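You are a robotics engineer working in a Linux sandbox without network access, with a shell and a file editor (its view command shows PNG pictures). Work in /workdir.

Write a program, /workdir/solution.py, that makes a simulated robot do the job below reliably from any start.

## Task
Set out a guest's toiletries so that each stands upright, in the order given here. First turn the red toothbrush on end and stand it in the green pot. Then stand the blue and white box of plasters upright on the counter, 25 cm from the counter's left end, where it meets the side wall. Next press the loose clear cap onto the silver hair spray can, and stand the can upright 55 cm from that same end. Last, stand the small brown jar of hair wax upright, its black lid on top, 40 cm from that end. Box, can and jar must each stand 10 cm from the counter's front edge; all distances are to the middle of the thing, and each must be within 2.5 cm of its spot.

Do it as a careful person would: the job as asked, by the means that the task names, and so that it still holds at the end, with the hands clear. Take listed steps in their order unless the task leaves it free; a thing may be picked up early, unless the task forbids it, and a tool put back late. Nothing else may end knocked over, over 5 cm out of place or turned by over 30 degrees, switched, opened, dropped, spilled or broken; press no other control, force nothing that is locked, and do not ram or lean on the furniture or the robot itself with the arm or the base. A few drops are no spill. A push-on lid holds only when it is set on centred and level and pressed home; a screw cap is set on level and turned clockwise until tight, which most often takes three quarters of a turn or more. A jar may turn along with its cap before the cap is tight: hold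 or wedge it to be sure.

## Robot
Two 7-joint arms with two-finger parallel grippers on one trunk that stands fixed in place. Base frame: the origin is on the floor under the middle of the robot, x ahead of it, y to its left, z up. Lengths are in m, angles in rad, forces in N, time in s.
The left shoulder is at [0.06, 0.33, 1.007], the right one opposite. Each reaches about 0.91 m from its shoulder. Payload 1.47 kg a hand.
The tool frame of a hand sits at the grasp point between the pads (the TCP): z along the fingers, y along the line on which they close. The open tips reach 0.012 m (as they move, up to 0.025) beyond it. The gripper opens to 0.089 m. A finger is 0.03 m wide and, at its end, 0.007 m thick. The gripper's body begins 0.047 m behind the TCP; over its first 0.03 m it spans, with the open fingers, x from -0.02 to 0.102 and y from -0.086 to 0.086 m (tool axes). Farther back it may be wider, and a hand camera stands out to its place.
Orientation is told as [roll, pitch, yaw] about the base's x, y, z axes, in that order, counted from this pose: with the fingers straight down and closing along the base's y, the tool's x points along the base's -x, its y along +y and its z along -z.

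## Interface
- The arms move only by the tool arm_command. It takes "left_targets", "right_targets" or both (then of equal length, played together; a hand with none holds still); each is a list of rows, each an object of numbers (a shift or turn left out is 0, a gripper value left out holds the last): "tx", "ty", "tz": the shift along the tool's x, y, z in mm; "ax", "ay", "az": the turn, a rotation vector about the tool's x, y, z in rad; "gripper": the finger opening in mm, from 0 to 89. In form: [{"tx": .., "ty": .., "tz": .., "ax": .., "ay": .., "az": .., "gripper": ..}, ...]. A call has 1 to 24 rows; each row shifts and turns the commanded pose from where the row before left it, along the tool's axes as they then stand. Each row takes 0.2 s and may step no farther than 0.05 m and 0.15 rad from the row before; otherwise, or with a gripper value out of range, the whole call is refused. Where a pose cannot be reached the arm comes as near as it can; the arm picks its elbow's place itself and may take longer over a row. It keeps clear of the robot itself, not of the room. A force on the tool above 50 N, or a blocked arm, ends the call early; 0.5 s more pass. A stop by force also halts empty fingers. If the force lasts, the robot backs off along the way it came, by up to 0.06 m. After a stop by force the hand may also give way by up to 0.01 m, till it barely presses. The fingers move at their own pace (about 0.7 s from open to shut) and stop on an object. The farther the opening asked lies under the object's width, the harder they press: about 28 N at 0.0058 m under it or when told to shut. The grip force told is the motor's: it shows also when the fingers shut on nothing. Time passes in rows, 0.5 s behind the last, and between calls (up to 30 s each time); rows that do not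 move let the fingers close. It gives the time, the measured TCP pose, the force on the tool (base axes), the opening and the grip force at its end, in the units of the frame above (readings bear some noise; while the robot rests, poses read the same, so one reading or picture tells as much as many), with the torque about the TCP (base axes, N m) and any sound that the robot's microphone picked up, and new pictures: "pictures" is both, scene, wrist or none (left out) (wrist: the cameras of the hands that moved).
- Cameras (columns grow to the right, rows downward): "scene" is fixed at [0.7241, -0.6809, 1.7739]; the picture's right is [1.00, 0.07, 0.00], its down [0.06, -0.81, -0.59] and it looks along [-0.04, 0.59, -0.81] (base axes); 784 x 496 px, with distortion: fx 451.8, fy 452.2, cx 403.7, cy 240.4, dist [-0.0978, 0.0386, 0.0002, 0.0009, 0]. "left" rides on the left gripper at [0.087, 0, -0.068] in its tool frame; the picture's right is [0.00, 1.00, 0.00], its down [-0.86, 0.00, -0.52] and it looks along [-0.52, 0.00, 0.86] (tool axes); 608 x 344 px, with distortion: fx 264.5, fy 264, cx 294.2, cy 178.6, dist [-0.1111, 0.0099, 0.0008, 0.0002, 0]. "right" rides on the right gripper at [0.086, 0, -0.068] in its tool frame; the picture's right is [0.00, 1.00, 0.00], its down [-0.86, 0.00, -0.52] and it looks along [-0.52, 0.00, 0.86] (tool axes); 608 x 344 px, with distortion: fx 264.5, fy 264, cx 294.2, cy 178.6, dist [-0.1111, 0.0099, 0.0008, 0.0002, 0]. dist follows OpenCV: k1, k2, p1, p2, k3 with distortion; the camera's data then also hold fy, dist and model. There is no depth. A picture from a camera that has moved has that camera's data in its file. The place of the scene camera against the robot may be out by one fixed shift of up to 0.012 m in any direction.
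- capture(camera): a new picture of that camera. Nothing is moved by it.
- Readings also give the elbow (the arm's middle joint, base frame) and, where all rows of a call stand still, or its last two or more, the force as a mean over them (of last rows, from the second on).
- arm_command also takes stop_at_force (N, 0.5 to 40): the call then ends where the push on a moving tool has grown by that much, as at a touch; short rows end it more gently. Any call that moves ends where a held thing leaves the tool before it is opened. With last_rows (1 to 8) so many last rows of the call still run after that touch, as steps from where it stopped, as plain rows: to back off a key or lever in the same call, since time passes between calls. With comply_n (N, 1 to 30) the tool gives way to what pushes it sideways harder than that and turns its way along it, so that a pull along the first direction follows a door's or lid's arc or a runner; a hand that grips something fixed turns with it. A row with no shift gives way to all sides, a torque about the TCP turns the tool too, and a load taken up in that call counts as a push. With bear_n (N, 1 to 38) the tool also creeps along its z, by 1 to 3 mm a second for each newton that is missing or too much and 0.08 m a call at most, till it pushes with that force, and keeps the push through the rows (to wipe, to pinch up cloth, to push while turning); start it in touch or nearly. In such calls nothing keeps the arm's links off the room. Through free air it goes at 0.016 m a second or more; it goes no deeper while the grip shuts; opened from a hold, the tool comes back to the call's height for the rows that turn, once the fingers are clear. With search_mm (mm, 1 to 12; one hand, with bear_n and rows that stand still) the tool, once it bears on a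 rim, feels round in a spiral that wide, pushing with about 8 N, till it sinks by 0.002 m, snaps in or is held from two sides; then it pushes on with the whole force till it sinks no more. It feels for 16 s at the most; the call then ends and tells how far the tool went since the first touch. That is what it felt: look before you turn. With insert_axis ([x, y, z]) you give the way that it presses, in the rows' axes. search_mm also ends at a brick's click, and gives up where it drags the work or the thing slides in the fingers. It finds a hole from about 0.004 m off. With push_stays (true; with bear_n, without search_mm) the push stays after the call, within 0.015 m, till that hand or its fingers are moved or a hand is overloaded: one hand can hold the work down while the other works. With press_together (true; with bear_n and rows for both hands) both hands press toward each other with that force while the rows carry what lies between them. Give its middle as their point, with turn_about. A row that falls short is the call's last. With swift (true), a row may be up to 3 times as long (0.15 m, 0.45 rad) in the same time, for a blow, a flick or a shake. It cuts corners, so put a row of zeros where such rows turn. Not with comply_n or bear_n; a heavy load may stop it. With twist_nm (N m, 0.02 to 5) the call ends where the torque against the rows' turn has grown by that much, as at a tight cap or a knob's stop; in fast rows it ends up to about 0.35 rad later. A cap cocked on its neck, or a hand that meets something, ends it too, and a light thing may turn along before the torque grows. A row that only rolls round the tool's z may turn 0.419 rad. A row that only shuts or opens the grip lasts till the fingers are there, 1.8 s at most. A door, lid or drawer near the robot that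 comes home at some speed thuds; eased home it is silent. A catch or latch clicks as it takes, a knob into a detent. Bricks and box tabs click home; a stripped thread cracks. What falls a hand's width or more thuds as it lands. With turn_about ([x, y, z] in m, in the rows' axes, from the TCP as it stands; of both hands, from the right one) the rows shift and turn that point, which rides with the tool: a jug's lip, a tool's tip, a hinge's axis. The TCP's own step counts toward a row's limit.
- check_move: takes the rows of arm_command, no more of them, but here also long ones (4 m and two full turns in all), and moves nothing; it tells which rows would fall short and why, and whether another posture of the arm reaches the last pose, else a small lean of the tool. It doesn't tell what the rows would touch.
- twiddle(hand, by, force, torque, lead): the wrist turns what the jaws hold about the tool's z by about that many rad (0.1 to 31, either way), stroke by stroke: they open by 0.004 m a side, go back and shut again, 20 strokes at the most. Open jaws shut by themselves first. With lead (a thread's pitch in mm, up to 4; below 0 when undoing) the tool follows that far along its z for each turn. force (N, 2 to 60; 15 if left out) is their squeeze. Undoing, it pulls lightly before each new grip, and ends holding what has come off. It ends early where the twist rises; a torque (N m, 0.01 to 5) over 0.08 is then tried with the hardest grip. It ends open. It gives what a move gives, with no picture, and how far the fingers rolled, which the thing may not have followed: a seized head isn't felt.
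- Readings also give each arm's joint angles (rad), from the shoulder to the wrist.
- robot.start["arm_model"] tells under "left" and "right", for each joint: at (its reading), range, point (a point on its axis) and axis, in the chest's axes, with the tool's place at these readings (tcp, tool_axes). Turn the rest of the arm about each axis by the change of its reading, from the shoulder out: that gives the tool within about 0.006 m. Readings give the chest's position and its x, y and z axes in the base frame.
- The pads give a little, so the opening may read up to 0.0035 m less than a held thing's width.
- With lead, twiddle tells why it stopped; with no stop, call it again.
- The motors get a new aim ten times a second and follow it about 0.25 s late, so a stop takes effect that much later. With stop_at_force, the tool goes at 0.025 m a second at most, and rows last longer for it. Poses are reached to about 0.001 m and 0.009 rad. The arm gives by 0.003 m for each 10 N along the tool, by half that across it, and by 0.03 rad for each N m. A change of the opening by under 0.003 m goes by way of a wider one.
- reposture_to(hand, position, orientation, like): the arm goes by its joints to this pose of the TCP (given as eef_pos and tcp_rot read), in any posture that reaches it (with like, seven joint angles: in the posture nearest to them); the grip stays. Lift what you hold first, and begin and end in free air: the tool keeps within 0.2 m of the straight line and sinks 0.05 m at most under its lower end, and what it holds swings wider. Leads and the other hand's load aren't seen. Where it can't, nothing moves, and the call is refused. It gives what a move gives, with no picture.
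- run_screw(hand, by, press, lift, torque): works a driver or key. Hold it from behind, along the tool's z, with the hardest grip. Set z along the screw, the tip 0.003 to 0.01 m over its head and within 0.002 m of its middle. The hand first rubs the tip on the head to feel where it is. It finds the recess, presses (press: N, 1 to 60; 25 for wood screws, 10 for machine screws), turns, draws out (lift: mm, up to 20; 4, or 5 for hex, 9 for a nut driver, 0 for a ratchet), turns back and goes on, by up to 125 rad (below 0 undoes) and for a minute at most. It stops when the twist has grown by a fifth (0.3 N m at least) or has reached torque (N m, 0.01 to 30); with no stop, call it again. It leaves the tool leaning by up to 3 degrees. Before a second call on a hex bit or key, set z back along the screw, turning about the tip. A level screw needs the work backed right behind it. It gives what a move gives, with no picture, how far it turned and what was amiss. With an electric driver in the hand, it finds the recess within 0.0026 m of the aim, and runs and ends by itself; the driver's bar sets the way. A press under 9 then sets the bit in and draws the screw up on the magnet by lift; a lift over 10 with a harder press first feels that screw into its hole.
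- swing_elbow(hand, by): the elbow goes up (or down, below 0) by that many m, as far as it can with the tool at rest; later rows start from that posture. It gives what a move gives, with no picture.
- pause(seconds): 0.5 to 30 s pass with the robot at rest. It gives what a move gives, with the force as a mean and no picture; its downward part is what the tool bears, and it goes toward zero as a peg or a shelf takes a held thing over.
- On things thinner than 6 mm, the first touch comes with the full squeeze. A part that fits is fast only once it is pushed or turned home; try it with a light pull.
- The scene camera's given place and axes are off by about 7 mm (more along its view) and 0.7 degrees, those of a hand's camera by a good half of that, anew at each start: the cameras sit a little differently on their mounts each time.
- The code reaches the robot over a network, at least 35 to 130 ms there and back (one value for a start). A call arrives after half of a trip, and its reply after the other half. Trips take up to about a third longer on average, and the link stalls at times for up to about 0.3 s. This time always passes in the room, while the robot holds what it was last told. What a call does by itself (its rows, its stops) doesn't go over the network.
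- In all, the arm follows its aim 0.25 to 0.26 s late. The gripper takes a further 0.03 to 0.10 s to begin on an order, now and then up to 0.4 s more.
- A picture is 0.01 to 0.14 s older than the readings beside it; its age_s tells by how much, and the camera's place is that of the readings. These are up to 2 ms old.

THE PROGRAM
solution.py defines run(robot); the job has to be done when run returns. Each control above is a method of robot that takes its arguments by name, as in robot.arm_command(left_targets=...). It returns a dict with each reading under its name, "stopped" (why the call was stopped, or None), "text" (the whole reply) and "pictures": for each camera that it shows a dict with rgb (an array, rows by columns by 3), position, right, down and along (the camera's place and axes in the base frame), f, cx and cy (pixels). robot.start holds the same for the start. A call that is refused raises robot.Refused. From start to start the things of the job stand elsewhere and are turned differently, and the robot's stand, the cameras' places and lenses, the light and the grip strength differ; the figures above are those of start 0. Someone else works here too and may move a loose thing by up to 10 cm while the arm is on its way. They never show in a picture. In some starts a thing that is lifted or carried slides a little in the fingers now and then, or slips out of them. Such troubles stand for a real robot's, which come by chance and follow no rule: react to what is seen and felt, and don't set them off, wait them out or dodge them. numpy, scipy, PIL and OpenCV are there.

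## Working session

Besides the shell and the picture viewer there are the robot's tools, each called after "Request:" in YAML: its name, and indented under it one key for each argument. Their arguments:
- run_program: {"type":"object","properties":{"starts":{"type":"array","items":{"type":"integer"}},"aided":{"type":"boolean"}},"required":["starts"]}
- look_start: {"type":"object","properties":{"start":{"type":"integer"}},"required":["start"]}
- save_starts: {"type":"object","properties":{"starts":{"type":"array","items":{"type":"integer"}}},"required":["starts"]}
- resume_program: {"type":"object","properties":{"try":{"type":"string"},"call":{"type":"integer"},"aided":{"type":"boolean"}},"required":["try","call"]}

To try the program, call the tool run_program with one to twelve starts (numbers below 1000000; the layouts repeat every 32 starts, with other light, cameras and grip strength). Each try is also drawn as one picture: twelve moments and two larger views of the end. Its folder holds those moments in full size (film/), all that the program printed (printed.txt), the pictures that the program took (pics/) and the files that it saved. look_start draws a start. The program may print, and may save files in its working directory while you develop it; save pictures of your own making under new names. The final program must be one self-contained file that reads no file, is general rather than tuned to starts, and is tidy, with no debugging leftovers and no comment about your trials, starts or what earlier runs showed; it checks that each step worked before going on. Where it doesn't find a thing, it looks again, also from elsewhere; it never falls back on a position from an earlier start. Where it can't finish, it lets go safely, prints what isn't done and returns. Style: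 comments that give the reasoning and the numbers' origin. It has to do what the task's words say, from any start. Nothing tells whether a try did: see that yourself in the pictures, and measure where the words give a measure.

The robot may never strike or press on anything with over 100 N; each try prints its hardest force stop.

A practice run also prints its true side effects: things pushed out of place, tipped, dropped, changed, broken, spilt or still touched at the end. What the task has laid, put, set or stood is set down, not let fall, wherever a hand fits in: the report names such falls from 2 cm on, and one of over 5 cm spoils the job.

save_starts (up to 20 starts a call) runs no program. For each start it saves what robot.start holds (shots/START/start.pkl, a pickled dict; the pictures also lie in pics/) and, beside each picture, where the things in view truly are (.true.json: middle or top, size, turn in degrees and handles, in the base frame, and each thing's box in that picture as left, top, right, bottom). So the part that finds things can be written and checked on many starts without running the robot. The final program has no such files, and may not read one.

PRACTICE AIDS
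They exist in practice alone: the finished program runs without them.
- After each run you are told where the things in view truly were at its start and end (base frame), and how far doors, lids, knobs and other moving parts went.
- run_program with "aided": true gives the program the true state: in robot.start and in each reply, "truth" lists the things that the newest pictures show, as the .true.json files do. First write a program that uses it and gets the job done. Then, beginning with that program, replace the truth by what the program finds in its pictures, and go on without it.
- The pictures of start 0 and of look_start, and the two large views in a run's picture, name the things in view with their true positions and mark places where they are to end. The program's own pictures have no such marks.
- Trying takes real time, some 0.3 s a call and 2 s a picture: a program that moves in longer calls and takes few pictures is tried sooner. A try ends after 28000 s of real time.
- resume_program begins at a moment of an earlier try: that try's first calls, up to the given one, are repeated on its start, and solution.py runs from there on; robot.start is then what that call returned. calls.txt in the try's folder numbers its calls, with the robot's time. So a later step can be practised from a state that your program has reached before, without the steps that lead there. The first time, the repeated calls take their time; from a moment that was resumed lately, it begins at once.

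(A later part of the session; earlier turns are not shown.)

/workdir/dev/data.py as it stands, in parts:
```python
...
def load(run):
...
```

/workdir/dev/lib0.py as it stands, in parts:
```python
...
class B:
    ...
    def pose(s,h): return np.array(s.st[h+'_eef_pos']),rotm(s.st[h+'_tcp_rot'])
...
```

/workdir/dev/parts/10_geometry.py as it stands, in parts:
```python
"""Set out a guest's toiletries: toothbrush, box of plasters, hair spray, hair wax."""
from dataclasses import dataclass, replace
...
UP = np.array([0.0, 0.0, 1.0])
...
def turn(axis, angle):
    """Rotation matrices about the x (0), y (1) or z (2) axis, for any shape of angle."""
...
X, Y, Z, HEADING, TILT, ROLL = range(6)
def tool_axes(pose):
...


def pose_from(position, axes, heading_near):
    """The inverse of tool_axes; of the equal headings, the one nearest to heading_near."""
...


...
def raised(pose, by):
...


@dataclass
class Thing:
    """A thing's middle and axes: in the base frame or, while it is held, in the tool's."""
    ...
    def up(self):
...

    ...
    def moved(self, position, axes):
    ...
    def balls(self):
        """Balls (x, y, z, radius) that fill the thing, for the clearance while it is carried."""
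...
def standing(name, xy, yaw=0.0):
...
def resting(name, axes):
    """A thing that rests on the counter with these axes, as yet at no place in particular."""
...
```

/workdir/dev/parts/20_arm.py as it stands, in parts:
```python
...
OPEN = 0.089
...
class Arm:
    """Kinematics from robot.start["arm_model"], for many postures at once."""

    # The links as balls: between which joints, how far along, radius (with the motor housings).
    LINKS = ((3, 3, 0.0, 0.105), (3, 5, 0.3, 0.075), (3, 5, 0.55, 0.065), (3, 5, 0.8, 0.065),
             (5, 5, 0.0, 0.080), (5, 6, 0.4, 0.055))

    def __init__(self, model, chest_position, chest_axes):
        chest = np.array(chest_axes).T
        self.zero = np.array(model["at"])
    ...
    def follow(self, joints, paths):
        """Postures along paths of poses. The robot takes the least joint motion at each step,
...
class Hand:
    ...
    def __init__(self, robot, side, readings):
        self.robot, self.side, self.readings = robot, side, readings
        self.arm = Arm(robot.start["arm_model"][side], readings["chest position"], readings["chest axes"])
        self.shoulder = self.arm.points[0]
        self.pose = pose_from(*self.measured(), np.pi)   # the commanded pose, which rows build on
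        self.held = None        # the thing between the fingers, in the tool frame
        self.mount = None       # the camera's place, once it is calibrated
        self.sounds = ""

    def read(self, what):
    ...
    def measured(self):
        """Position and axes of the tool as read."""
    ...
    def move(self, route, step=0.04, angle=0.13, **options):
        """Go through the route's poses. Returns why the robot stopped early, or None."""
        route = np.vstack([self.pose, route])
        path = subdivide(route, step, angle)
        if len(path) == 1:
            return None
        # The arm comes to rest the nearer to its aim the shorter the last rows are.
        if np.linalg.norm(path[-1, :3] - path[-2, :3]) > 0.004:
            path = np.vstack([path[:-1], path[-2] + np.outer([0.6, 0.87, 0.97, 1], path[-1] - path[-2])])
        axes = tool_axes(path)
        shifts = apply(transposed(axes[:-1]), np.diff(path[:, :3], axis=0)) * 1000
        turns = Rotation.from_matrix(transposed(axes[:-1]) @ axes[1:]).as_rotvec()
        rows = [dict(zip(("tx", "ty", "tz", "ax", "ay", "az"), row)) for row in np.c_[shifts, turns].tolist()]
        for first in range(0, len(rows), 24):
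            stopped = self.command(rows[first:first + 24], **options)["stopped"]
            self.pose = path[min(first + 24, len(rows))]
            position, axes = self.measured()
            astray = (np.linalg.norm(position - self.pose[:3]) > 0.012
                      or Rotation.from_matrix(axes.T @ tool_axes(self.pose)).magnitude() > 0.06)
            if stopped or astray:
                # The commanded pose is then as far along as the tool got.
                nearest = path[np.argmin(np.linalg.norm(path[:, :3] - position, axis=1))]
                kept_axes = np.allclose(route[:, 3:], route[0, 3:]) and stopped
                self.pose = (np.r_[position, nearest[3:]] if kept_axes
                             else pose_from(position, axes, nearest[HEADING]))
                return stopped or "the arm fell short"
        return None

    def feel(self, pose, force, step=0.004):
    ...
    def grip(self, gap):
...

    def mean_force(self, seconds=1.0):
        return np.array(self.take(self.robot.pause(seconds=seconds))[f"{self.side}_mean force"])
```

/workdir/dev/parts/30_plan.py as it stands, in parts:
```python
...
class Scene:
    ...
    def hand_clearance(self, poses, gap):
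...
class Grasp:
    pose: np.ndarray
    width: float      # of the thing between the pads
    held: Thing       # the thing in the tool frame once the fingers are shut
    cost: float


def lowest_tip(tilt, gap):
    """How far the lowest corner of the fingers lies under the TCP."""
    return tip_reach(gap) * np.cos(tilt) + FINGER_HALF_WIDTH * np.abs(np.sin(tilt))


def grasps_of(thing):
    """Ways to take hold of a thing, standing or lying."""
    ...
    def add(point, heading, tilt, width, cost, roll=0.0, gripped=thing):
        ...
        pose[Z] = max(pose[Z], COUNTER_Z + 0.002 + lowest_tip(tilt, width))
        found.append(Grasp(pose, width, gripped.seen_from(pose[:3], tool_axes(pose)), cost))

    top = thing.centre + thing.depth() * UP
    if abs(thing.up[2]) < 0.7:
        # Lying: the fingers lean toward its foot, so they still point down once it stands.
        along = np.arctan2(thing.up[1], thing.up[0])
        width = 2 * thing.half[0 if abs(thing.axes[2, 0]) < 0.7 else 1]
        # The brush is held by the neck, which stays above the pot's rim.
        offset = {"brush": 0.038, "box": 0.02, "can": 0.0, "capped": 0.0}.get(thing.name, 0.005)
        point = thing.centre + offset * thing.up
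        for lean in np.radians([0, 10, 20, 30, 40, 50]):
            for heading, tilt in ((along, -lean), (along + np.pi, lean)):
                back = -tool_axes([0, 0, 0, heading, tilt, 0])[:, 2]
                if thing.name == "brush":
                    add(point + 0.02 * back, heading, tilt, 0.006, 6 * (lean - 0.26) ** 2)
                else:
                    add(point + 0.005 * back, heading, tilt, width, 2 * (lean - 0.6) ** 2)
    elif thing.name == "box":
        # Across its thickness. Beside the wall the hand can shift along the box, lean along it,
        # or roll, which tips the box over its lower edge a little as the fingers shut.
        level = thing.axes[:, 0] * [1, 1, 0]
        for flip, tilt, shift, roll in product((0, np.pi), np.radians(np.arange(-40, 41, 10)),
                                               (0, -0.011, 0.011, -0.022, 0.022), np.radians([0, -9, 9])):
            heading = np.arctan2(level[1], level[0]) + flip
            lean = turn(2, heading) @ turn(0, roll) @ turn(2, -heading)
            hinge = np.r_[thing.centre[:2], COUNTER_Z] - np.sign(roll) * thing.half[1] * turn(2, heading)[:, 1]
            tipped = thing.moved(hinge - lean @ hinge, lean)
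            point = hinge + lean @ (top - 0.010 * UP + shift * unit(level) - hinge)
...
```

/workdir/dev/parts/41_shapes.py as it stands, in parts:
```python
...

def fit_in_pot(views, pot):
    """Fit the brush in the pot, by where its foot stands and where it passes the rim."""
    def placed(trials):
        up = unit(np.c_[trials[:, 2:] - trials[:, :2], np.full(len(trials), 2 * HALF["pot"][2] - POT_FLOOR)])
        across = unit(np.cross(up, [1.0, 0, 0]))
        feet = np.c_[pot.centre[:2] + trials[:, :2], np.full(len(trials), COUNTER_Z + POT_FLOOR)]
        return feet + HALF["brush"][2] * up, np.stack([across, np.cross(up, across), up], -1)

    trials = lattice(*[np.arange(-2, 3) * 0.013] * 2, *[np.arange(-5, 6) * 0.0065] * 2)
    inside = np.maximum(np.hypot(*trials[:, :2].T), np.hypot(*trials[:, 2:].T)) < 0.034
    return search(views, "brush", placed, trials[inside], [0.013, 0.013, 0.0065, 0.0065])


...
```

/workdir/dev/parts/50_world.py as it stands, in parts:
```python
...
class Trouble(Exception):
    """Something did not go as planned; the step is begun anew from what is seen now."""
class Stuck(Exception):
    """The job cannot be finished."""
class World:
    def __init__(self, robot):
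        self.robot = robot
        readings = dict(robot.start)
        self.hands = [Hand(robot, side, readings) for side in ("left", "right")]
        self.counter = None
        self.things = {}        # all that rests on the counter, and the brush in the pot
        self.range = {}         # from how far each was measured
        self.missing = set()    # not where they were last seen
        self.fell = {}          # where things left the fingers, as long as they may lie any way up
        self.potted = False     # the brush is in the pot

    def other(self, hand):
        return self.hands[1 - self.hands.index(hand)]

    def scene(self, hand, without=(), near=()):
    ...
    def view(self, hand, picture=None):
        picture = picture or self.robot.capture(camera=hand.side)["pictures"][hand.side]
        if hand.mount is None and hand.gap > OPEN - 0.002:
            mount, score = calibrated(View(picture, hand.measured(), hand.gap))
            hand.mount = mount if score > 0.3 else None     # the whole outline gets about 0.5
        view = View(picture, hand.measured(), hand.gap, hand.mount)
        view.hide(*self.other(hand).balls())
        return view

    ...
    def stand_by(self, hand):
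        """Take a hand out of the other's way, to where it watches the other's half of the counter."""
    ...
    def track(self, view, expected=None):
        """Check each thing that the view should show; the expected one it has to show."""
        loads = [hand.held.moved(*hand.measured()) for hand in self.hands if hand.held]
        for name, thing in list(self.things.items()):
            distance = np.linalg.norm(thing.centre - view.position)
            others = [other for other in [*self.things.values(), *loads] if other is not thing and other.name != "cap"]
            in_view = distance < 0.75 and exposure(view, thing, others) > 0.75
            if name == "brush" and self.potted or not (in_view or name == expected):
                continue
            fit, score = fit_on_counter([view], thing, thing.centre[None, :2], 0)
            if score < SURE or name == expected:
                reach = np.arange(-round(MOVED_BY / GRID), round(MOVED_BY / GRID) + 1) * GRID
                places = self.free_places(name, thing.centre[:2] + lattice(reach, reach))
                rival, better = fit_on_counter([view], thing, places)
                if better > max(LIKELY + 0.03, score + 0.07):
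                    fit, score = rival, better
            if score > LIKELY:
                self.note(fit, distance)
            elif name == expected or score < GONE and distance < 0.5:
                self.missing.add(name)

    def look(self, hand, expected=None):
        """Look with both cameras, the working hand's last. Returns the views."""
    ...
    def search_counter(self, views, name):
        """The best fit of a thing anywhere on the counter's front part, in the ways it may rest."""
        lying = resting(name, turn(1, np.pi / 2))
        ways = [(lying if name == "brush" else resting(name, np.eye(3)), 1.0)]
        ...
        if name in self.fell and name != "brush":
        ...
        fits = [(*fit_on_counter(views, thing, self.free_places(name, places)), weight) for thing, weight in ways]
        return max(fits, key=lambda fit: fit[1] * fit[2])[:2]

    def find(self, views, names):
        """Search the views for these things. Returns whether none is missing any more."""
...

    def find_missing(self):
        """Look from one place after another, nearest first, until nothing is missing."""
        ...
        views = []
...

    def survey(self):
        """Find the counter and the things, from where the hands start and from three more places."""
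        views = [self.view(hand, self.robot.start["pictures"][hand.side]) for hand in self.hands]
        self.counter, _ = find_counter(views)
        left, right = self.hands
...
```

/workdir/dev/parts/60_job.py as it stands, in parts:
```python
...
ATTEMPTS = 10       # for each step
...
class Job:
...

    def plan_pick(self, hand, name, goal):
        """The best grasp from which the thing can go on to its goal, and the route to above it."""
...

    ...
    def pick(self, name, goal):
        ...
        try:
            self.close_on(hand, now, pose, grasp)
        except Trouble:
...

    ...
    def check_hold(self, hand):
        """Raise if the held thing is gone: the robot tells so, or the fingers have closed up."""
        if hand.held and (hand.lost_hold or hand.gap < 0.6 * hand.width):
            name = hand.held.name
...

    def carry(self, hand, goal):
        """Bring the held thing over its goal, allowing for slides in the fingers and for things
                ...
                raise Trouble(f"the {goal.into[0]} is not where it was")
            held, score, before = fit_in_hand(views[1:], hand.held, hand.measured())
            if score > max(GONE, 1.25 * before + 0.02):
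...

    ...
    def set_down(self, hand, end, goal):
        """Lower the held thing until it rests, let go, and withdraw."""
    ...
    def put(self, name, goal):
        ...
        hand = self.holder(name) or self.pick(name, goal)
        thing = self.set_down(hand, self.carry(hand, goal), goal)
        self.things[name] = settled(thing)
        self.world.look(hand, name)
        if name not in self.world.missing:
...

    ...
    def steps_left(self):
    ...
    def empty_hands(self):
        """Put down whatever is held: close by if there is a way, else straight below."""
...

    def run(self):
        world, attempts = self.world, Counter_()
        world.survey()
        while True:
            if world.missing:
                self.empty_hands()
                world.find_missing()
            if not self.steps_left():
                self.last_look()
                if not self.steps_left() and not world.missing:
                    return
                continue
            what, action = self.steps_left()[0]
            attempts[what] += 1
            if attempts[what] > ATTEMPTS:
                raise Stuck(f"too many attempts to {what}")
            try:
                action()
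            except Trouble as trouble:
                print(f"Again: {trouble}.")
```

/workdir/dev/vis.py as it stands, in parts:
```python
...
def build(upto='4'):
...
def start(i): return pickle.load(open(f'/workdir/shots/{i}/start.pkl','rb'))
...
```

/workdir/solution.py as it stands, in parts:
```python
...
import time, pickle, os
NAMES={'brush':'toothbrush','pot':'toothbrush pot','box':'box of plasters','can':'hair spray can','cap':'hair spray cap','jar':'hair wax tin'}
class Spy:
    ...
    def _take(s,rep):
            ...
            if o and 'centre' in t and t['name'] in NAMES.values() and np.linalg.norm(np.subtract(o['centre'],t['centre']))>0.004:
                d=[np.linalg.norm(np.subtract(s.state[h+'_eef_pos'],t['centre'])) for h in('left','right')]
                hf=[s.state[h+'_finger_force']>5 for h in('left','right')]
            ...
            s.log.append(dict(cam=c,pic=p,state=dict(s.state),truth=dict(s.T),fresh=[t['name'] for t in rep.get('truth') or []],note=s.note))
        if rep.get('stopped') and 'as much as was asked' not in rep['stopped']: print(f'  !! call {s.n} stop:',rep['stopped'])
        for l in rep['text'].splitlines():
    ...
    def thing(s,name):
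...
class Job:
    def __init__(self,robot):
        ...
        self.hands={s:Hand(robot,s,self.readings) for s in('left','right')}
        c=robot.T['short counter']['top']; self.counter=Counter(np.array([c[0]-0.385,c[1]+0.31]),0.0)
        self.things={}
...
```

```bash
cd /workdir/dev && python - <<'EOF'
import re
def sub(f,a,b,n=1):
    s=open(f).read(); assert s.count(a)>=1,(f,a); open(f,'w').write(s.replace(a,b,n))
P='parts/'
sub(P+'10_geometry.py','''@dataclass
class Counter:''','''def settled(thing):
    """A thing that is let go on the counter comes to rest on its lowest side."""
    k = np.argmax(np.abs(thing.axes[2]))
    righting, _ = Rotation.align_vectors([UP], [thing.axes[:, k] * np.sign(thing.axes[2, k])])
    return resting(thing.name, righting.as_matrix() @ thing.axes).moved(thing.centre * [1, 1, 0], np.eye(3))


@dataclass
class Counter:''')
sub(P+'20_arm.py','''        self.mount = None       # the camera's place, once it is calibrated
''','''        self.width = 0.0        # the opening at which the fingers took hold of it
        self.mount = None       # the camera's place, once it is calibrated
''')
sub(P+'20_arm.py','''                             else pose_from(position, axes, nearest[HEADING]))
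''','''                             else pose_from(position, axes, nearest[HEADING]))
                if stopped and "left the tool" in stopped:
                    self.grip(0)    # the opening then tells whether anything is still held
''')
sub(P+'30_plan.py','''    cost: float

''','''    cost: float

    @property
    def opening(self):
        return min(self.width + 0.03, OPEN)

''')
# world
f=P+'50_world.py'
sub(f,'''        self.fell = {}          # where things left the fingers, as long as they may lie any way up
        self.potted = False     # the brush is in the pot
''','''        self.fell = {}          # where things left the fingers, as long as they may lie any way up

    @property
    def potted(self):
        return "brush" in self.things and "brush" not in self.missing and self.things["brush"].up[2] > 0.5
''')
sub(f,'''            if name == "brush" and self.potted or not (in_view or name == expected):
                continue
''','''            if name == "brush" and thing.up[2] > 0.5:
                if name == expected:
                    self.find([view], [name])
                continue
            if not (in_view or name == expected):
                continue
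''')
sub(f,'''        return max(fits, key=lambda fit: fit[1] * fit[2])[:2]
''','''        if name == "brush" and name in self.fell and "pot" in self.things:
            fits.append((*fit_in_pot(views, self.things["pot"]), 1.0))
        return max(fits, key=lambda fit: fit[1] * fit[2])[:2]
''')
f=P+'60_job.py'
sub(f,'''        """Raise if the held thing is gone: the robot tells so, or the fingers have closed up."""
        if hand.held and (hand.lost_hold or hand.gap < 0.6 * hand.width):''','''        """Raise if the fingers have closed up, as the held thing is gone then."""
        if hand.held and hand.gap < 0.6 * hand.width:''')
sub(f,'''        self.set_down(hand, self.carry(hand, goal), goal)
        self.world.missing.add("brush")
''','''        self.set_down(hand, self.carry(hand, goal), goal)
        self.world.find(self.world.look(hand), ["brush"])
''')
s=open(f).read()
i=s.index('    def run(self):')
s=s[:i]+'''    def run(self):
        world, attempts = self.world, {}
        world.survey()
        checked = False
        while True:
            if world.missing:
                self.empty_hands()
                world.find_missing()
            steps = self.steps_left()
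            if checked and not steps:
                return
            what, action = steps[0] if steps else ("check the result", self.last_look)
            attempts[what] = attempts.get(what, 0) + 1
            if attempts[what] > ATTEMPTS:
                raise Stuck(f"too many attempts to {what}")
            try:
                action()
            except Trouble as trouble:
                print(f"Starting anew, as {trouble}.")
            checked = not steps and not world.missing


def run(robot):
    job = Job(robot)
    try:
        job.run()
        print("Done: the toothbrush stands in the pot, and box, capped can and jar stand on their spots.")
    except (Stuck, robot.Refused) as reason:
        job.empty_hands()
        print(f"Stopped: {reason}. Not done: {'; '.join(what for what, _ in job.steps_left())}.")
'''
open(f,'w').write(s)
EOF
cat > spy.py <<'EOF'


# ======================= dev wrapper =======================
import time, pickle, os, sys, traceback
NAMES={'brush':'toothbrush','pot':'toothbrush pot','box':'box of plasters','can':'hair spray can','cap':'hair spray cap','jar':'hair wax tin'}
LOG=None; SPY=None
def log(*a):
    print(f'[{SPY.n:3d} {SPY.state["t"]:6.1f}]',*a,file=LOG,flush=True)
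class Spy:
    def __init__(s,robot):
        s._r=robot; s.start=robot.start; s.Refused=robot.Refused; s.T={}; s.log=[]; s.state=dict(robot.start); s.note=''; s.n=0; s.job=None; s.events=[]
    def _take(s,rep):
        s.state.update({k:v for k,v in rep.items() if k not in('pictures','truth','arm_model')})
        for t in rep.get('truth') or []:
            if 'centre' not in t and t['name']=='toothbrush pot': t=dict(t,centre=[t['top'][0],t['top'][1],0.866])
            o=s.T.get(t['name'])
            if o and 'centre' in t and t['name'] in NAMES.values() and np.linalg.norm(np.subtract(o['centre'],t['centre']))>0.004:
                d=[np.linalg.norm(np.subtract(s.state[h+'_eef_pos'],t['centre'])) for h in('left','right')]
                if min(d)>0.16: log(f"  !! {t['name']} moved {o['centre']} -> {t['centre']} tilt {t.get('tilt')} yaw {o.get('yaw')}->{t.get('yaw')} hands {np.round(d,2)}")
            s.T[t['name']]=t
        for c,p in (rep.get('pictures') or {}).items():
            if c=='scene': continue
            p=dict(p); p['png']=cv2.imencode('.png',p.pop('rgb'))[1]
            e=dict(cam=c,pic=p,state=dict(s.state),truth=dict(s.T),fresh=[t['name'] for t in rep.get('truth') or []],note=s.note,n=s.n)
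            if s.job:
                w=s.job.world; pk=lambda t:t and (t.name,t.centre.copy(),t.axes.copy())
                e.update(things=[pk(t) for t in w.things.values()],held={h.side:pk(h.held) for h in w.hands},mounts={h.side:h.mount for h in w.hands},counter=w.counter and (w.counter.corner,w.counter.yaw),balls={h.side:h.balls() for h in w.hands})
            s.log.append(e)
        if rep.get('stopped') and 'as much as was asked' not in rep['stopped']: log('  !! stop:',rep['stopped'])
        for l in rep['text'].splitlines():
            if l.startswith('heard'): log('  ',l)
    def __getattr__(s,n):
        f=getattr(s._r,n)
        def g(**k):
            rep=f(**k); s.n+=1; s._take(rep); return rep
        return g
def mm(v): return np.round(np.asarray(v)*1000,1).tolist()
def r2(v): return np.round(np.asarray(v,float),2).tolist()
def err(th):
    t=SPY.T.get(NAMES.get('can' if th.name=='capped' else th.name))
    if not t: return ''
    return f"err {mm(th.centre-t['centre'])} tilt {t.get('tilt')} yaw {t.get('yaw')}"
def desc(th): return f"{th.name} {mm(th.centre)} up {r2(th.up)} x {r2(th.axes[:,0])} {err(th)}"
def wrap_fn(owner,name,after=None,before=None):
    f=owner[name] if isinstance(owner,dict) else getattr(owner,name)
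    def g(*a,**k):
        if before: before(*a,**k)
        t0=time.process_time(); r=f(*a,**k)
        if after: after(r,time.process_time()-t0,*a,**k)
        return r
    if isinstance(owner,dict): owner[name]=g
    else: setattr(owner,name,g)
G=globals()
wrap_fn(G,'fit_on_counter',lambda r,t,v,th,pl,*a:log(f'      fit n={len(pl)} v={len(v)} d={np.linalg.norm(v[-1].position-r[0].centre):.2f} s={r[1]:.2f}',desc(r[0])))
wrap_fn(G,'fit_in_pot',lambda r,t,v,pot:log(f'      inpot s={r[1]:.2f}',desc(r[0])))
wrap_fn(G,'fit_in_hand',lambda r,t,v,held,tool:log(f'    inhand s={r[1]:.2f} before={r[2]:.2f} shift {mm(r[0].centre-held.centre)} turn {np.arcsin(np.cross(held.up,r[0].up)[1]):.3f} | old {err(held.moved(*tool))} | new {err(r[0].moved(*tool))}'))
wrap_fn(G,'calibrated',lambda r,t,v:log('   calib',mm(r[0]),round(r[1],2)))
wrap_fn(G,'find_counter',lambda r,t,v:log('   counter',mm(r[0].corner),round(r[0].yaw,4),round(r[1],2),'true',SPY.T.get('short counter') and mm(np.add(SPY.T['short counter']['top'][:2],[-.385,.31]))))
wrap_fn(World,'view',None,lambda w,h,*a:log('    view',h.side,len(SPY.log),r2(h.pose)))
wrap_fn(World,'find_missing',None,lambda w:(log('!! find missing',w.missing),SPY.events.append('missing '+','.join(w.missing))))
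wrap_fn(World,'travel',lambda r,t,w,h,*a:r or log('!! no travel',h.side))
wrap_fn(Job,'plan_pick',lambda r,t,j,h,n,g:log('plan_pick',h.side,n,r[0] and r2(r[0].pose),f'{t:.1f}s'))
wrap_fn(Job,'close_on',lambda r,t,j,h,*a:log('  holding',h.held.name,round(h.gap,4),err(h.held.moved(*h.measured()))))
wrap_fn(Job,'carry',lambda r,t,j,h,*a:log('  carried to',r2(r),round(h.gap,4),f'{t:.1f}s'))
wrap_fn(Job,'let_go',lambda r,t,j,h,*a:log('  let go',desc(r)))
wrap_fn(Hand,'feel',lambda r,t,h,p,f,*a:log('   feel',f,r,'short of aim',mm(h.measured()[0]-p[:3]),'F',h.read('force').tolist(),'gap',round(h.gap,4)))
wrap_fn(Hand,'mean_force',lambda r,t,h,*a:log('   mean force',r.tolist()))
_ti=Trouble.__init__
def _t(self,m): log('!! TROUBLE',m); _ti(self,m)
Trouble.__init__=_t
_ji=Job.__init__
def _j(self,r): _ji(self,r); SPY.job=self
Job.__init__=_j
_run=run
def run(robot):
    global LOG,SPY
    LOG=open('log.txt','w'); SPY=Spy(robot); SPY._take(robot.start)
    if os.path.exists('/workdir/dev/hook.py'): exec(open('/workdir/dev/hook.py').read(),G)
    try: _run(SPY)
    except Exception: traceback.print_exc(file=LOG); print(traceback.format_exc()[-600:])
    finally:
        if SPY.events: print(SPY.events)
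        if SPY.job and SPY.job.world.counter:
            for t in SPY.job.things.values(): log('END',desc(t))
        pickle.dump(SPY.log,open('log.pkl','wb')); LOG.close()
EOF
cat > build.sh <<'EOF'
#!/bin/bash
# usage: build.sh [dev]
cd /workdir/dev
python - "$@" <<'PY'
import glob,sys
src='\n\n\n'.join(open(f).read().strip('\n') for f in sorted(glob.glob('parts/[1-6]*.py')))+'\n'
if len(sys.argv)>1: src+=open('spy.py').read()
compile(src,'solution.py','exec'); open('/workdir/solution.py','w').write(src); print(len(src.splitlines()),'lines')
PY
EOF
chmod +x build.sh && ./build.sh dev && (python -m pyflakes /workdir/solution.py 2>&1 | head)
```

```text
1685 lines
python3.13: No module named pyflakes
```

Request:
run_program:
  starts: [41]
  aided: true

```text
start 41: the program ran to its end; ended at 36 s after 10 calls; force stops 0; side effects: none; picture: runs/008_start41/film.png
truly, at the start (base frame, m): toothbrush middle [0.498, -0.327, 0.824], turned -74.0 degrees; toothbrush pot top [0.613, -0.361, 0.822], turned -141.0 degrees; box of plasters middle [0.482, 0.391, 0.868], turned -40.0 degrees; short counter top [0.815, 0.17, 0.816], turned -90.0 degrees; hair spray can middle [0.606, -0.11, 0.91], turned -179.0 degrees; hair wax tin middle [0.63, 0.08, 0.85], turned -90.0 degrees; spray button middle [0.606, -0.11, 1.013], slid to -0.0 (shut 0.0, open 0.003); wax tin lid middle [0.63, 0.08, 0.88], turned -90.0 degrees; hair spray cap middle [0.63, 0.18, 0.846], turned -90.0 degrees
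truly, at the end (base frame, m): toothbrush middle [0.498, -0.327, 0.824], turned -74.0 degrees; toothbrush pot top [0.613, -0.361, 0.822], turned -141.0 degrees; box of plasters middle [0.482, 0.391, 0.868], turned -40.0 degrees; short counter top [0.815, 0.17, 0.816], turned -90.0 degrees; hair spray can middle [0.606, -0.11, 0.91], turned -179.0 degrees; hair wax tin middle [0.63, 0.08, 0.85], turned -90.0 degrees; toothbrush pot middle [0.613, -0.361, 0.866], turned -141.0 degrees; spray button middle [0.606, -0.11, 1.013], slid to -0.0 (shut 0.0, open 0.003)
truly, parts that move: spray button slides from 0 (shut) to 3 (open) mm: -0 at the start, -0 to -0 on the way, -0 at the end
Stopped: neither hand can take the brush and bring it to its place. Not done: stand the toothbrush in the pot; stand the box on its spot; press the cap onto the can; stand the can on its spot; stand the jar on its spot.
```

```bash
cd /workdir && cat runs/008_start41/log.txt; sed -n 90,150p dev/old_job_aided.py
```

```text
[  0    0.0]     view left 2 [0.37, 0.14, 1.15, 3.14, -0.0, 0.0]
[  0    0.0]    calib [85.3, -0.4, -68.0, -5.0] 0.56
[  0    0.0]     view right 2 [0.37, -0.13, 1.17, 3.14, -0.0, 0.0]
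[  0    0.0]    calib [85.9, 1.5, -68.1, -4.0] 0.46
[  0    0.0]    counter [426.3, 481.0] 0.003 0.19 true [430.0, 480.0]
[  2    7.6]     view right 2 [0.53, -0.34, 1.16, 0.0, 0.5, 0.0]
[  5   14.7]     view left 3 [0.53, 0.04, 1.16, 6.28, 0.5, 0.0]
[  7   17.4]     view left 4 [0.53, 0.26, 1.16, 6.28, 0.5, 0.0]
[  8   17.4]    counter [432.2, 483.0] -0.005 0.27 true [430.0, 480.0]
[  8   17.4]       fit n=6161 v=5 d=0.74 s=0.31 pot [612.8, -360.0, 866.0] up [0.0, 0.0, 1.0] x [1.0, 0.0, 0.0] err [-0.2, 1.0, 0.0] tilt 0 yaw -141.0
[  8   17.4]       fit n=6093 v=5 d=0.45 s=0.39 jar [632.0, 80.3, 852.0] up [0.0, 0.0, 1.0] x [1.0, 0.0, 0.0] err [2.0, 0.3, 2.0] tilt 0 yaw -90.0
[  8   17.4]       fit n=6061 v=5 d=0.42 s=0.31 box [482.4, 392.6, 868.5] up [0.0, 0.0, 1.0] x [0.77, -0.64, 0.0] err [0.4, 1.6, 0.5] tilt 0 yaw -40.0
[  8   17.4]       fit n=6031 v=5 d=0.51 s=0.30 can [608.2, -111.6, 918.5] up [0.0, 0.0, 1.0] x [1.0, 0.0, 0.0] err [2.2, -1.6, 8.5] tilt 0 yaw -179.0
[  8   17.4]       fit n=6005 v=5 d=0.43 s=0.25 cap [632.0, 180.4, 846.0] up [0.0, 0.0, 1.0] x [1.0, 0.0, 0.0] err [2.0, 0.4, 0.0] tilt 0 yaw -90.0
[  8   17.4]       fit n=5973 v=5 d=0.73 s=0.31 brush [498.6, -322.6, 823.0] up [0.29, -0.96, 0.0] x [0.0, -0.0, -1.0] err [0.6, 4.4, -1.0] tilt 0 yaw -74.0
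[  9   30.8] plan_pick right brush None 0.0s
[ 10   35.5] plan_pick left brush None 0.0s
[ 10   35.5] END pot [612.8, -360.0, 866.0] up [0.0, 0.0, 1.0] x [1.0, 0.0, 0.0] err [-0.2, 1.0, 0.0] tilt 0 yaw -141.0
[ 10   35.5] END jar [632.0, 80.3, 852.0] up [0.0, 0.0, 1.0] x [1.0, 0.0, 0.0] err [2.0, 0.3, 2.0] tilt 0 yaw -90.0
[ 10   35.5] END box [482.4, 392.6, 868.5] up [0.0, 0.0, 1.0] x [0.77, -0.64, 0.0] err [0.4, 1.6, 0.5] tilt 0 yaw -40.0
[ 10   35.5] END can [608.2, -111.6, 918.5] up [0.0, 0.0, 1.0] x [1.0, 0.0, 0.0] err [2.2, -1.6, 8.5] tilt 0 yaw -179.0
[ 10   35.5] END cap [632.0, 180.4, 846.0] up [0.0, 0.0, 1.0] x [1.0, 0.0, 0.0] err [2.0, 0.4, 0.0] tilt 0 yaw -90.0
[ 10   35.5] END brush [498.6, -322.6, 823.0] up [0.29, -0.96, 0.0] x [0.0, -0.0, -1.0] err [0.6, 4.4, -1.0] tilt 0 yaw -74.0
        return g
    def carry(self,hand,name,g,ends):
        ends=ends(hand.held)
        c=plan_carry(self.scene(hand),hand,hand.joints,hand.pose,hand.held,g.width,*ends)
        if c is None: print('NO CARRY',name); raise RuntimeError
        _,route,end=c
        r=hand.move(route[1:2],0.015); self.snap(hand,'lifted '+name); self.robot.show(name,hand)
        r=r or hand.move(route[2:],0.025,0.1); self.snap(hand,'carried '+name); self.robot.show(name,hand)
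        if r: print('  carry stopped',r); time.sleep(0); self.robot.pause(seconds=2); self.snap(hand,'dropped '+name); self.robot.capture(camera='scene'); self.robot.show(name); raise RuntimeError
        return end
    def down(self,hand,name,g,end,force=2.5):
        t=hand.feel(raised(end,-0.008),force); print('  touch',t,np.round((hand.pose-end)[:3]*1000,1))
        hand.grip(g.width+0.025); self.robot.note='released'; self.robot.show(name,hand)
        self.things[name]=hand.held.moved(*hand.measured()); hand.held=None
        if name=='brush':
            hand.move([hand.pose-np.r_[tool_axes(hand.pose)[:,2]*0.07,0,0,0]],0.02)
        else: hand.move([raised(hand.pose,0.06)],0.02)
        self.snap(hand,'after '+name); self.robot.show(name)
    def spot(self,name):
        def ends(held):
            c=standing(held.name,self.counter.place(FROM_EDGE,FROM_WALL[name])).centre
            p=holding_poses(held,c); cost=0.5*np.abs(np.cos(p[:,HEADING])) if name=='box' else np.zeros(len(p))
            return p,cost,LIFT
        return ends
    def run(self):
        self.done=set(); self.refresh(); L,R=self.hands['left'],self.hands['right']
        self.goto(R,[0.42,-0.3,1.16,0,0.5,0]); self.snap(R,'survey')
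        self.goto(L,[0.42,0.28,1.16,0,0.5,0]); self.snap(L,'survey')
        self.goto(L,[0.42,0.05,1.16,0,0.5,0]); self.snap(L,'survey'); self.park(L)
        def pot(held):
            self.refresh(); c=self.things['pot'].centre.copy(); c[2]=COUNTER_Z+POT_FLOOR+0.095
            p=holding_poses(held,c); return p,np.zeros(len(p)),0.115,('pot',)
        g=self.pick(R,'brush',pot); end=self.carry(R,'brush',g,pot); self.down(R,'brush',g,end,1.5); self.park(R)
        g=self.pick(L,'box',self.spot('box')); end=self.carry(L,'box',g,self.spot('box')); self.down(L,'box',g,end)
        def can(held):
            self.refresh(); c=self.things['can'].centre.copy(); c[2]=COUNTER_Z+CAP_SEAT+0.03
            p=holding_poses(held,c); return p,np.zeros(len(p)),0.07,('can',)
        g=self.pick(L,'cap',can); end=self.carry(L,'cap',g,can)
        self.refresh(); off=self.things['can'].centre[:2]-np.array(self.robot.T[NAMES['cap']]['centre'][:2]); print('  off',off)
        if np.linalg.norm(off)>0.01: end=self.carry(L,'cap',g,can)
        else: end[:2]+=off
        L.move([raised(end,0.06)],0.003); L.feel(raised(end,-0.012),3); print('  touch at',np.round((L.pose-end)[:3]*1000,1)); self.snap(L,'on can'); L.sounds=''
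        t=L.feel(raised(L.pose,-0.014),16,0.001); print('  pressed',t,np.round((L.pose-end)[:3]*1000,1),L.read('force'),L.sounds); self.snap(L,'pressed'); self.robot.show('cap',L)
        if 'snap' not in L.sounds: print('NO SNAP'); raise RuntimeError
        self.done.add('can'); L.held=standing('capped',self.things.pop('can').centre).seen_from(*L.measured())
        end=self.carry(L,'can',g,self.spot('can')); print('  weight',L.mean_force()); self.down(L,'can',g,end); self.robot.show('cap')
        g=self.pick(L,'jar',self.spot('jar')); end=self.carry(L,'jar',g,self.spot('jar')); print('  weight',L.mean_force()); self.down(L,'jar',g,end); self.park(L); self.snap(L,'end')
        for n in FROM_WALL: print(n,'off by',np.round((self.robot.T[NAMES[n]]['centre'][:2]-self.counter.place(FROM_EDGE,FROM_WALL[n]))*1000))
def run(robot):
    spy=Spy(robot); out=sys.stdout; sys.stdout=open('log.txt','w')
    try: Job(spy).run()
    except RuntimeError: print('gave up')
    finally: pickle.dump(spy.log,open('log.pkl','wb')); sys.stdout.close(); sys.stdout=out
import sys
```

```bash
cd /workdir/dev && cat dry.py
```

```text
# kinematic stand-in for the robot: checks plans on the saved starts
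import pickle,json,sys,numpy as np,importlib.util
sys.path.insert(0,'/workdir')
import solution as S
from scipy.spatial.transform import Rotation as Rot
class Fake:
    class Refused(Exception):pass
    def __init__(s,i):
        s.start=pickle.load(open(f'/workdir/shots/{i}/start.pkl','rb')); T={}
        for c in ['scene','left','right']:
            for t in json.load(open(f'/workdir/shots/{i}/pics/000_{c}.true.json'))['things']: T.setdefault(t['name'],t)
        j=T['hair wax tin']['centre']; T.setdefault('hair spray cap',dict(name='hair spray cap',centre=[j[0],j[1]+.1,.846],yaw=0))
        s.start['truth']=list(T.values()); s.st={k:v for k,v in s.start.items() if k not in('pictures','truth')}
        s.arm={h:S.Arm(s.start['arm_model'][h],[0,0,1.007],np.eye(3)) for h in('left','right')}
    def arm_command(s,left_targets=None,right_targets=None,**k):
        h='left' if left_targets else 'right'; rows=left_targets or right_targets
        p=np.array(s.st[h+'_eef_pos']);R=Rot.from_euler('xyz',s.st[h+'_tcp_rot']).as_matrix()@np.diag([-1.,1,-1]); path=[]
        for r in rows:
            d=np.array([r.get(k,0) for k in('tx','ty','tz')])/1000;a=np.array([r.get(k,0) for k in('ax','ay','az')])
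            assert np.linalg.norm(d)<=0.05 and np.linalg.norm(a)<=0.15,(d,a)
            p=p+R@d;R=R@Rot.from_rotvec(a).as_matrix(); path.append(S.pose_from(p,R,0))
            if 'gripper' in r: s.st[h+'_finger_gap']=r['gripper']/1000
        q=s.arm[h].follow(np.array(s.st[h+'_joint angles']),np.array([path]))[0][0,-1]
        s.st[h+'_joint angles']=q;s.st[h+'_eef_pos']=p;s.st[h+'_tcp_rot']=Rot.from_matrix(R@np.diag([-1.,1,-1])).as_euler('xyz')
        return dict(s.st)
    def capture(s,**k): return dict(text='',stopped=None)
    def pause(s,**k): return dict(s.st,**{'left_mean force':[0,0,0],'right_mean force':[0,0,0]})
if __name__=='__main__':
  for i in map(int,sys.argv[1:]):
    print('=====',i); spy=S.Spy(Fake(i)); S.Spy.show=lambda *a:None; j=S.Job(spy); j.dry=True
    try: j.run()
    except RuntimeError: print('gave up')
```

```bash
cd /workdir/dev && cat > dry.py <<'EOF'
# kinematic stand-in for the robot: checks plans on the saved starts (no perception)
import pickle,json,sys,glob,types,time,numpy as np
from scipy.spatial.transform import Rotation as Rot
src='\n\n\n'.join(open(f).read().strip('\n') for f in sorted(glob.glob('/workdir/dev/parts/[1-6]*.py')))+'\n'
open('/tmp/dry_all.py','w').write(src); S=types.ModuleType('dry_all'); sys.modules['dry_all']=S; exec(compile(src,'/tmp/dry_all.py','exec'),S.__dict__)
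NAMES={'brush':'toothbrush','pot':'toothbrush pot','box':'box of plasters','can':'hair spray can','cap':'hair spray cap','jar':'hair wax tin'}
def r2(v): return np.round(np.asarray(v,float),2).tolist()
class Fake:
    class Refused(Exception):pass
    def __init__(s,i):
        s.start=pickle.load(open(f'/workdir/shots/{i}/start.pkl','rb')); T={}
        for c in ['scene','left','right']:
            for t in json.load(open(f'/workdir/shots/{i}/pics/000_{c}.true.json'))['things']:
                if 'centre' not in t and t['name']=='toothbrush pot': t=dict(t,centre=t['top'],yaw=0)
                T.setdefault(t['name'],t)
        j=T['hair wax tin']['centre']; T.setdefault('hair spray cap',dict(name='hair spray cap',centre=[j[0],j[1]+.1,.846],yaw=0))
        s.st={k:v for k,v in s.start.items() if k not in('pictures','truth')}; s.st.update(text='',stopped=None)
        s.arm={h:S.Arm(s.start['arm_model'][h],[0,0,1.007],np.eye(3)) for h in('left','right')}
        c=T['short counter']['top']; s.counter=S.Counter(np.array([c[0]-.385,c[1]+.31]),0.0); s.things={}; s.rows=0; s.out=[]; s.w=0; s.heavy=0
        for n,N in NAMES.items():
            c=np.array(T[N]['centre']); yaw=np.radians(T[N].get('yaw',0))
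            s.things[n]=S.resting(n,S.turn(2,yaw)@S.turn(1,np.pi/2)).moved(c*[1,1,0],np.eye(3)) if n=='brush' else S.standing(n,c,yaw if n=='box' else 0)
    def arm_command(s,left_targets=None,right_targets=None,**k):
        h='left' if left_targets else 'right'; rows=left_targets or right_targets; s.rows+=len(rows)
        p=np.array(s.st[h+'_eef_pos']);R=Rot.from_euler('xyz',s.st[h+'_tcp_rot']).as_matrix()@np.diag([-1.,1,-1]); path=[]
        for r in rows:
            d=np.array([r.get(k,0) for k in('tx','ty','tz')])/1000;a=np.array([r.get(k,0) for k in('ax','ay','az')])
            assert np.linalg.norm(d)<=0.05 and np.linalg.norm(a)<=0.15,(d,a)
            p=p+R@d;R=R@Rot.from_rotvec(a).as_matrix(); path.append(S.pose_from(p,R,0))
            if 'gripper' in r: s.st[h+'_finger_gap']=r['gripper']/1000 or s.w
        q=s.arm[h].follow(np.array(s.st[h+'_joint angles']),np.array([path]))[0][0,-1]
        s.st[h+'_joint angles']=q;s.st[h+'_eef_pos']=p;s.st[h+'_tcp_rot']=Rot.from_matrix(R@np.diag([-1.,1,-1])).as_euler('xyz')
        return dict(s.st)
    def pause(s,**k):
        s.heavy^=1; f=[0,0,-1.8*(1-s.heavy)]
        return dict(s.st,**{'left_mean force':f,'right_mean force':f})
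def patch():
    W,J,H=S.World,S.Job,S.Hand
    W.view=lambda w,h,p=None:None; W.track=lambda w,v,e=None:None
    S.find_counter=lambda v:(F.counter,1); S.fit_in_hand=lambda v,held,tool:(held,.3,.3)
    def find(w,v,names):
        for n in names:
            if n not in w.things: w.things[n]=F.things[n]
            w.missing.discard(n)
        return not w.missing
    W.find=find
    def feel(h,pose,force,step=0.004):
        if force==4: h.move([pose]); return False
        h.move([S.raised(pose,{2:0.008,S.TOUCH:0.02,3:0.018}.get(force,0.008))]); h.sounds+='snap'; return True
    H.feel=feel
    co=J.close_on
    def close_on(j,hand,thing,pose,grasp): F.w=grasp.width; F.out.append(f'{hand.side[0]}:{thing.name}{r2(pose[3:])}'); return co(j,hand,thing,pose,grasp)
    J.close_on=close_on
    tr=W.travel
    def travel(w,h,g,c):
        r=tr(w,h,g,c)
        if not r: F.out.append(f'NOTRAVEL {h.side} {r2(g[0])}')
        return r
    W.travel=travel
patch()
def go(i,change=None):
    global F
    F=Fake(i); t=time.time()
    if change: change(F)
    import io,contextlib; b=io.StringIO()
    with contextlib.redirect_stdout(b): S.run(F)
    txt=b.getvalue().strip().replace('\n',' | '); ok='Done:' in txt
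    return ok,f"{i} {'ok' if ok else 'FAIL'} rows {F.rows} {time.time()-t:.0f}s {' '.join(F.out)} {txt.split('Done:')[0].split('Not done')[0]}"
if __name__=='__main__':
    for i in map(int,sys.argv[1:]): print(go(i)[1],flush=True)
EOF
python dry.py 9 0 1; python - <<'EOF'
import sys; sys.path.insert(0,'/workdir/dev')
import dry,numpy as np
from dry import S,r2
dry.F=F=dry.Fake(9); j=S.Job(F); w=j.world; w.survey(); w.stand_by(w.hands[0]); h=w.hands[1]
g=S.grasps_of(w.things['brush']); poses=np.array([x.pose for x in g]); gap=g[0].opening
print(np.round(poses,3)); print(w.scene(h,near=('brush',)).hand_clearance(poses,gap))
EOF
```

```text
9 FAIL rows 105 0s  Stopped: neither hand can take the brush and bring it to its place. 
0 ok rows 429 23s r:brush[0.26, 0.35, 0.0] l:box[8.73, -0.17, 0.0] l:cap[7.85, 0.42, 0.0] l:jar[6.02, 0.0, 0.0] 
1 ok rows 402 17s r:brush[-1.47, 0.17, 0.0] l:box[5.59, -0.35, 0.16] l:cap[5.24, 0.0, 0.0] l:jar[5.24, 0.0, 0.0] 
[[ 0.508 -0.364  0.843 -1.292 -0.     0.   ]
 [ 0.508 -0.364  0.843  1.85   0.     0.   ]
 [ 0.509 -0.367  0.845 -1.292 -0.175  0.   ]
 [ 0.509 -0.367  0.845  1.85   0.175  0.   ]
 [ 0.51  -0.37   0.846 -1.292 -0.349  0.   ]
 [ 0.51  -0.37   0.846  1.85   0.349  0.   ]
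 [ 0.511 -0.373  0.847 -1.292 -0.524  0.   ]
 [ 0.511 -0.373  0.847  1.85   0.524  0.   ]
 [ 0.512 -0.376  0.846 -1.292 -0.698  0.   ]
 [ 0.512 -0.376  0.846  1.85   0.698  0.   ]
 [ 0.513 -0.378  0.845 -1.292 -0.873  0.   ]
 [ 0.513 -0.378  0.845  1.85   0.873  0.   ]]
[ 0.00062967  0.00062967 -0.00481765 -0.00481765 -0.00678471 -0.00678471
 -0.00525832 -0.00525832 -0.00130825 -0.00130825 -0.01262836  0.00365288]
```

```bash
cd /workdir/dev && python - <<'EOF'
def sub(f,a,b,n=1):
    s=open(f).read(); assert s.count(a)>=1,(f,a); open(f,'w').write(s.replace(a,b,n))
f='parts/30_plan.py'
sub(f,'''        return min(self.width + 0.03, OPEN)
''','''        """15 mm of play on each side, but less for the thin brush: the hand is slimmer then."""
        return min(self.width + min(0.03, 3 * self.width), OPEN)
''')
s=open(f).read(); i=s.index("        # The brush is held by the neck"); j=s.index('    elif thing.name == "box":')
s=s[:i]+'''        # The brush is held by the neck, which stays above the pot's rim.
        offset = {"brush": 0.038, "box": 0.02, "can": 0.0, "capped": 0.0}.get(thing.name, 0.005)
        # To keep off a neighbour, the hand can shift along the thing or roll round it.
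        for lean, shift, roll in product(np.radians(np.arange(0, 51, 10)), (0, -0.01, 0.01),
                                         (0,) if thing.name == "box" else (0, -0.15, 0.15)):
            point, cost = thing.centre + (offset + shift) * thing.up, 60 * abs(shift) + 6 * abs(roll)
            for heading, tilt in ((along, -lean), (along + np.pi, lean)):
                back = -tool_axes([0, 0, 0, heading, tilt, roll])[:, 2]
                if thing.name == "brush":
                    add(point + 0.02 * back, heading, tilt, 0.006, cost + 6 * (lean - 0.26) ** 2, roll)
                else:
                    add(point + 0.005 * back, heading, tilt, width, cost + 2 * (lean - 0.6) ** 2, roll)
'''+s[j:]
open(f,'w').write(s)
EOF
(python dry.py $(seq 0 15) > /tmp/d1.txt & python dry.py $(seq 16 31) > /tmp/d2.txt; wait); cat /tmp/d1.txt /tmp/d2.txt | cut -c1-260
```

```text
Still running in the background as job /tmp/bash_jobs.1000/a8760fe5228b (pid 2745).
```

```bash
cat /tmp/d1.txt /tmp/d2.txt | cut -c1-260; top -bn1 | head -12
```

```text
0 ok rows 429 58s r:brush[0.26, 0.35, 0.0] l:box[8.73, -0.17, 0.0] l:cap[7.85, 0.42, 0.0] l:jar[6.02, 0.0, 0.0] 
1 ok rows 402 45s r:brush[-1.47, 0.17, 0.0] l:box[5.59, -0.35, 0.16] l:cap[5.24, 0.0, 0.0] l:jar[5.24, 0.0, 0.0] 
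2 ok rows 394 32s r:brush[0.37, 0.17, 0.0] l:box[8.73, 0.0, 0.0] l:cap[7.07, 0.0, 0.0] l:jar[7.33, 0.0, 0.0] 
3 ok rows 451 42s r:brush[1.57, 0.35, 0.0] l:box[5.59, -0.35, 0.16] l:cap[5.24, 0.0, 0.0] l:jar[4.97, 0.0, 0.0] 
4 ok rows 404 39s r:brush[0.68, -0.17, 0.0] l:box[8.73, 0.0, 0.0] l:cap[8.12, 0.21, 0.0] l:jar[7.59, 0.0, 0.0] 
5 ok rows 393 31s r:brush[-0.3, 0.35, 0.0] l:box[8.73, 0.0, 0.0] l:cap[7.07, 0.0, 0.0] l:jar[7.07, 0.0, 0.0] 
6 ok rows 408 34s r:brush[1.1, -0.17, -0.15] l:box[8.73, 0.0, 0.0] l:cap[8.12, 0.21, 0.0] l:jar[7.85, 0.0, 0.0] 
7 ok rows 422 35s r:brush[1.17, 0.17, 0.0] l:box[8.73, 0.0, 0.0] l:cap[8.12, 0.0, 0.0] l:jar[7.59, 0.0, 0.0] 
8 ok rows 404 44s r:brush[0.42, -0.35, 0.0] l:box[2.44, -0.17, 0.0] l:cap[1.83, 0.21, 0.0] l:jar[1.31, 0.21, 0.0] 
9 ok rows 451 96s r:brush[1.85, 0.0, -0.15] l:box[5.59, -0.17, 0.0] l:cap[4.19, 0.42, 0.0] l:jar[5.24, 0.0, 0.0] 
10 ok rows 446 48s r:brush[1.59, -0.35, 0.0] l:box[8.73, 0.0, 0.0] l:cap[8.12, 0.21, 0.0] l:jar[5.24, 0.0, 0.0] 
11 ok rows 399 37s r:brush[-1.03, 0.17, 0.0] l:box[8.73, -0.17, 0.0] l:cap[5.24, 0.0, 0.0] l:jar[5.24, 0.0, 0.0] 
12 ok rows 411 31s r:brush[-1.5, 0.0, 0.0] l:box[8.73, 0.0, 0.0] l:cap[8.12, 0.0, 0.0] l:jar[7.85, 0.0, 0.0] 
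16 FAIL rows 260 202s r:brush[-0.1, 0.0, -0.15] NOTRAVEL right [0.36, -0.42, 1.2, -1.76, -0.42, -0.0] l:box[5.59, 0.0, 0.0] NOTRAVEL right [0.36, -0.42, 1.2, -1.76, -0.42, -0.0] Stopped: neither hand can take the cap and bring it to its place. 
17 ok rows 418 44s r:brush[0.09, 0.35, 0.0] l:box[5.59, -0.35, 0.0] l:cap[5.24, 0.21, 0.0] l:jar[5.24, 0.0, 0.0] 
18 ok rows 400 27s r:brush[0.56, 0.35, 0.0] l:box[8.73, 0.0, 0.0] l:cap[7.07, 0.0, 0.0] l:jar[7.59, 0.0, 0.0] 
19 ok rows 404 40s r:brush[-1.06, 0.17, 0.0] l:box[5.59, -0.35, 0.0] l:cap[5.24, 0.0, 0.0] l:jar[5.24, 0.0, 0.0] 
20 ok rows 390 31s r:brush[-1.15, 0.35, 0.0] l:box[8.73, 0.0, 0.0] l:cap[8.12, 0.0, 0.0] l:jar[7.59, 0.0, 0.0] 
21 ok rows 439 31s r:brush[-1.13, -0.35, 0.0] l:box[8.73, 0.0, 0.0] l:cap[5.24, 0.0, 0.0] l:jar[4.97, 0.0, 0.0] 
22 ok rows 395 31s r:brush[-1.78, 0.0, 0.0] l:box[8.73, 0.0, 0.0] l:cap[8.12, 0.0, 0.0] l:jar[7.59, 0.0, 0.0] 
23 ok rows 446 52s r:brush[1.87, -0.35, 0.0] l:box[-0.7, -0.35, 0.16] l:cap[1.83, 0.0, 0.0] l:jar[1.57, 0.0, 0.0] 
24 ok rows 437 41s r:brush[-1.5, -0.35, 0.0] l:box[5.59, -0.17, 0.16] l:cap[3.93, 0.21, 0.0] l:jar[3.93, 0.0, 0.0] 
25 ok rows 453 43s r:brush[-1.55, 0.17, 0.0] l:box[8.73, 0.0, 0.0] l:cap[8.12, 0.21, 0.0] l:jar[5.24, 0.0, 0.0] 
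top - 19:24:47 up  1:54,  0 users,  load average: 3.41, 3.06, 2.04
Tasks: 76 total, 3 running, 73 sleep, 0 d-sleep, 0 stopped, 0 zombie
%Cpu(s): 89.1 us, 10.9 sy,  0.0 ni,  0.0 id,  0.0 wa,  0.0 hi,  0.0 si,  0.0 st 
MiB Mem :   3987.3 total,   3384.5 free,    505.5 used,    315.4 buff/cache     
MiB Swap:      0.0 total,      0.0 free,      0.0 used.   3481.7 avail Mem 

  PID USER      PR  NI    VIRT    RES    SHR S  %CPU  %MEM     TIME+ COMMAND
 2749 agent     20   0  489504 102676  45620 R 138.9   2.5   9:43.04 python3.13
 2752 agent     20   0  486824 100096  45596 R  47.9   2.5   9:40.86 python3.13
 2773 agent     20   0    8484   5628   3372 R   4.8   0.1   0:00.01 top
    1 root      10 -10   67340  12792   9636 S   0.0   0.3   0:25.03 process_a+
    2 root      20   0       0      0      0 S   0.0   0.0   0:00.00 kthreadd
```

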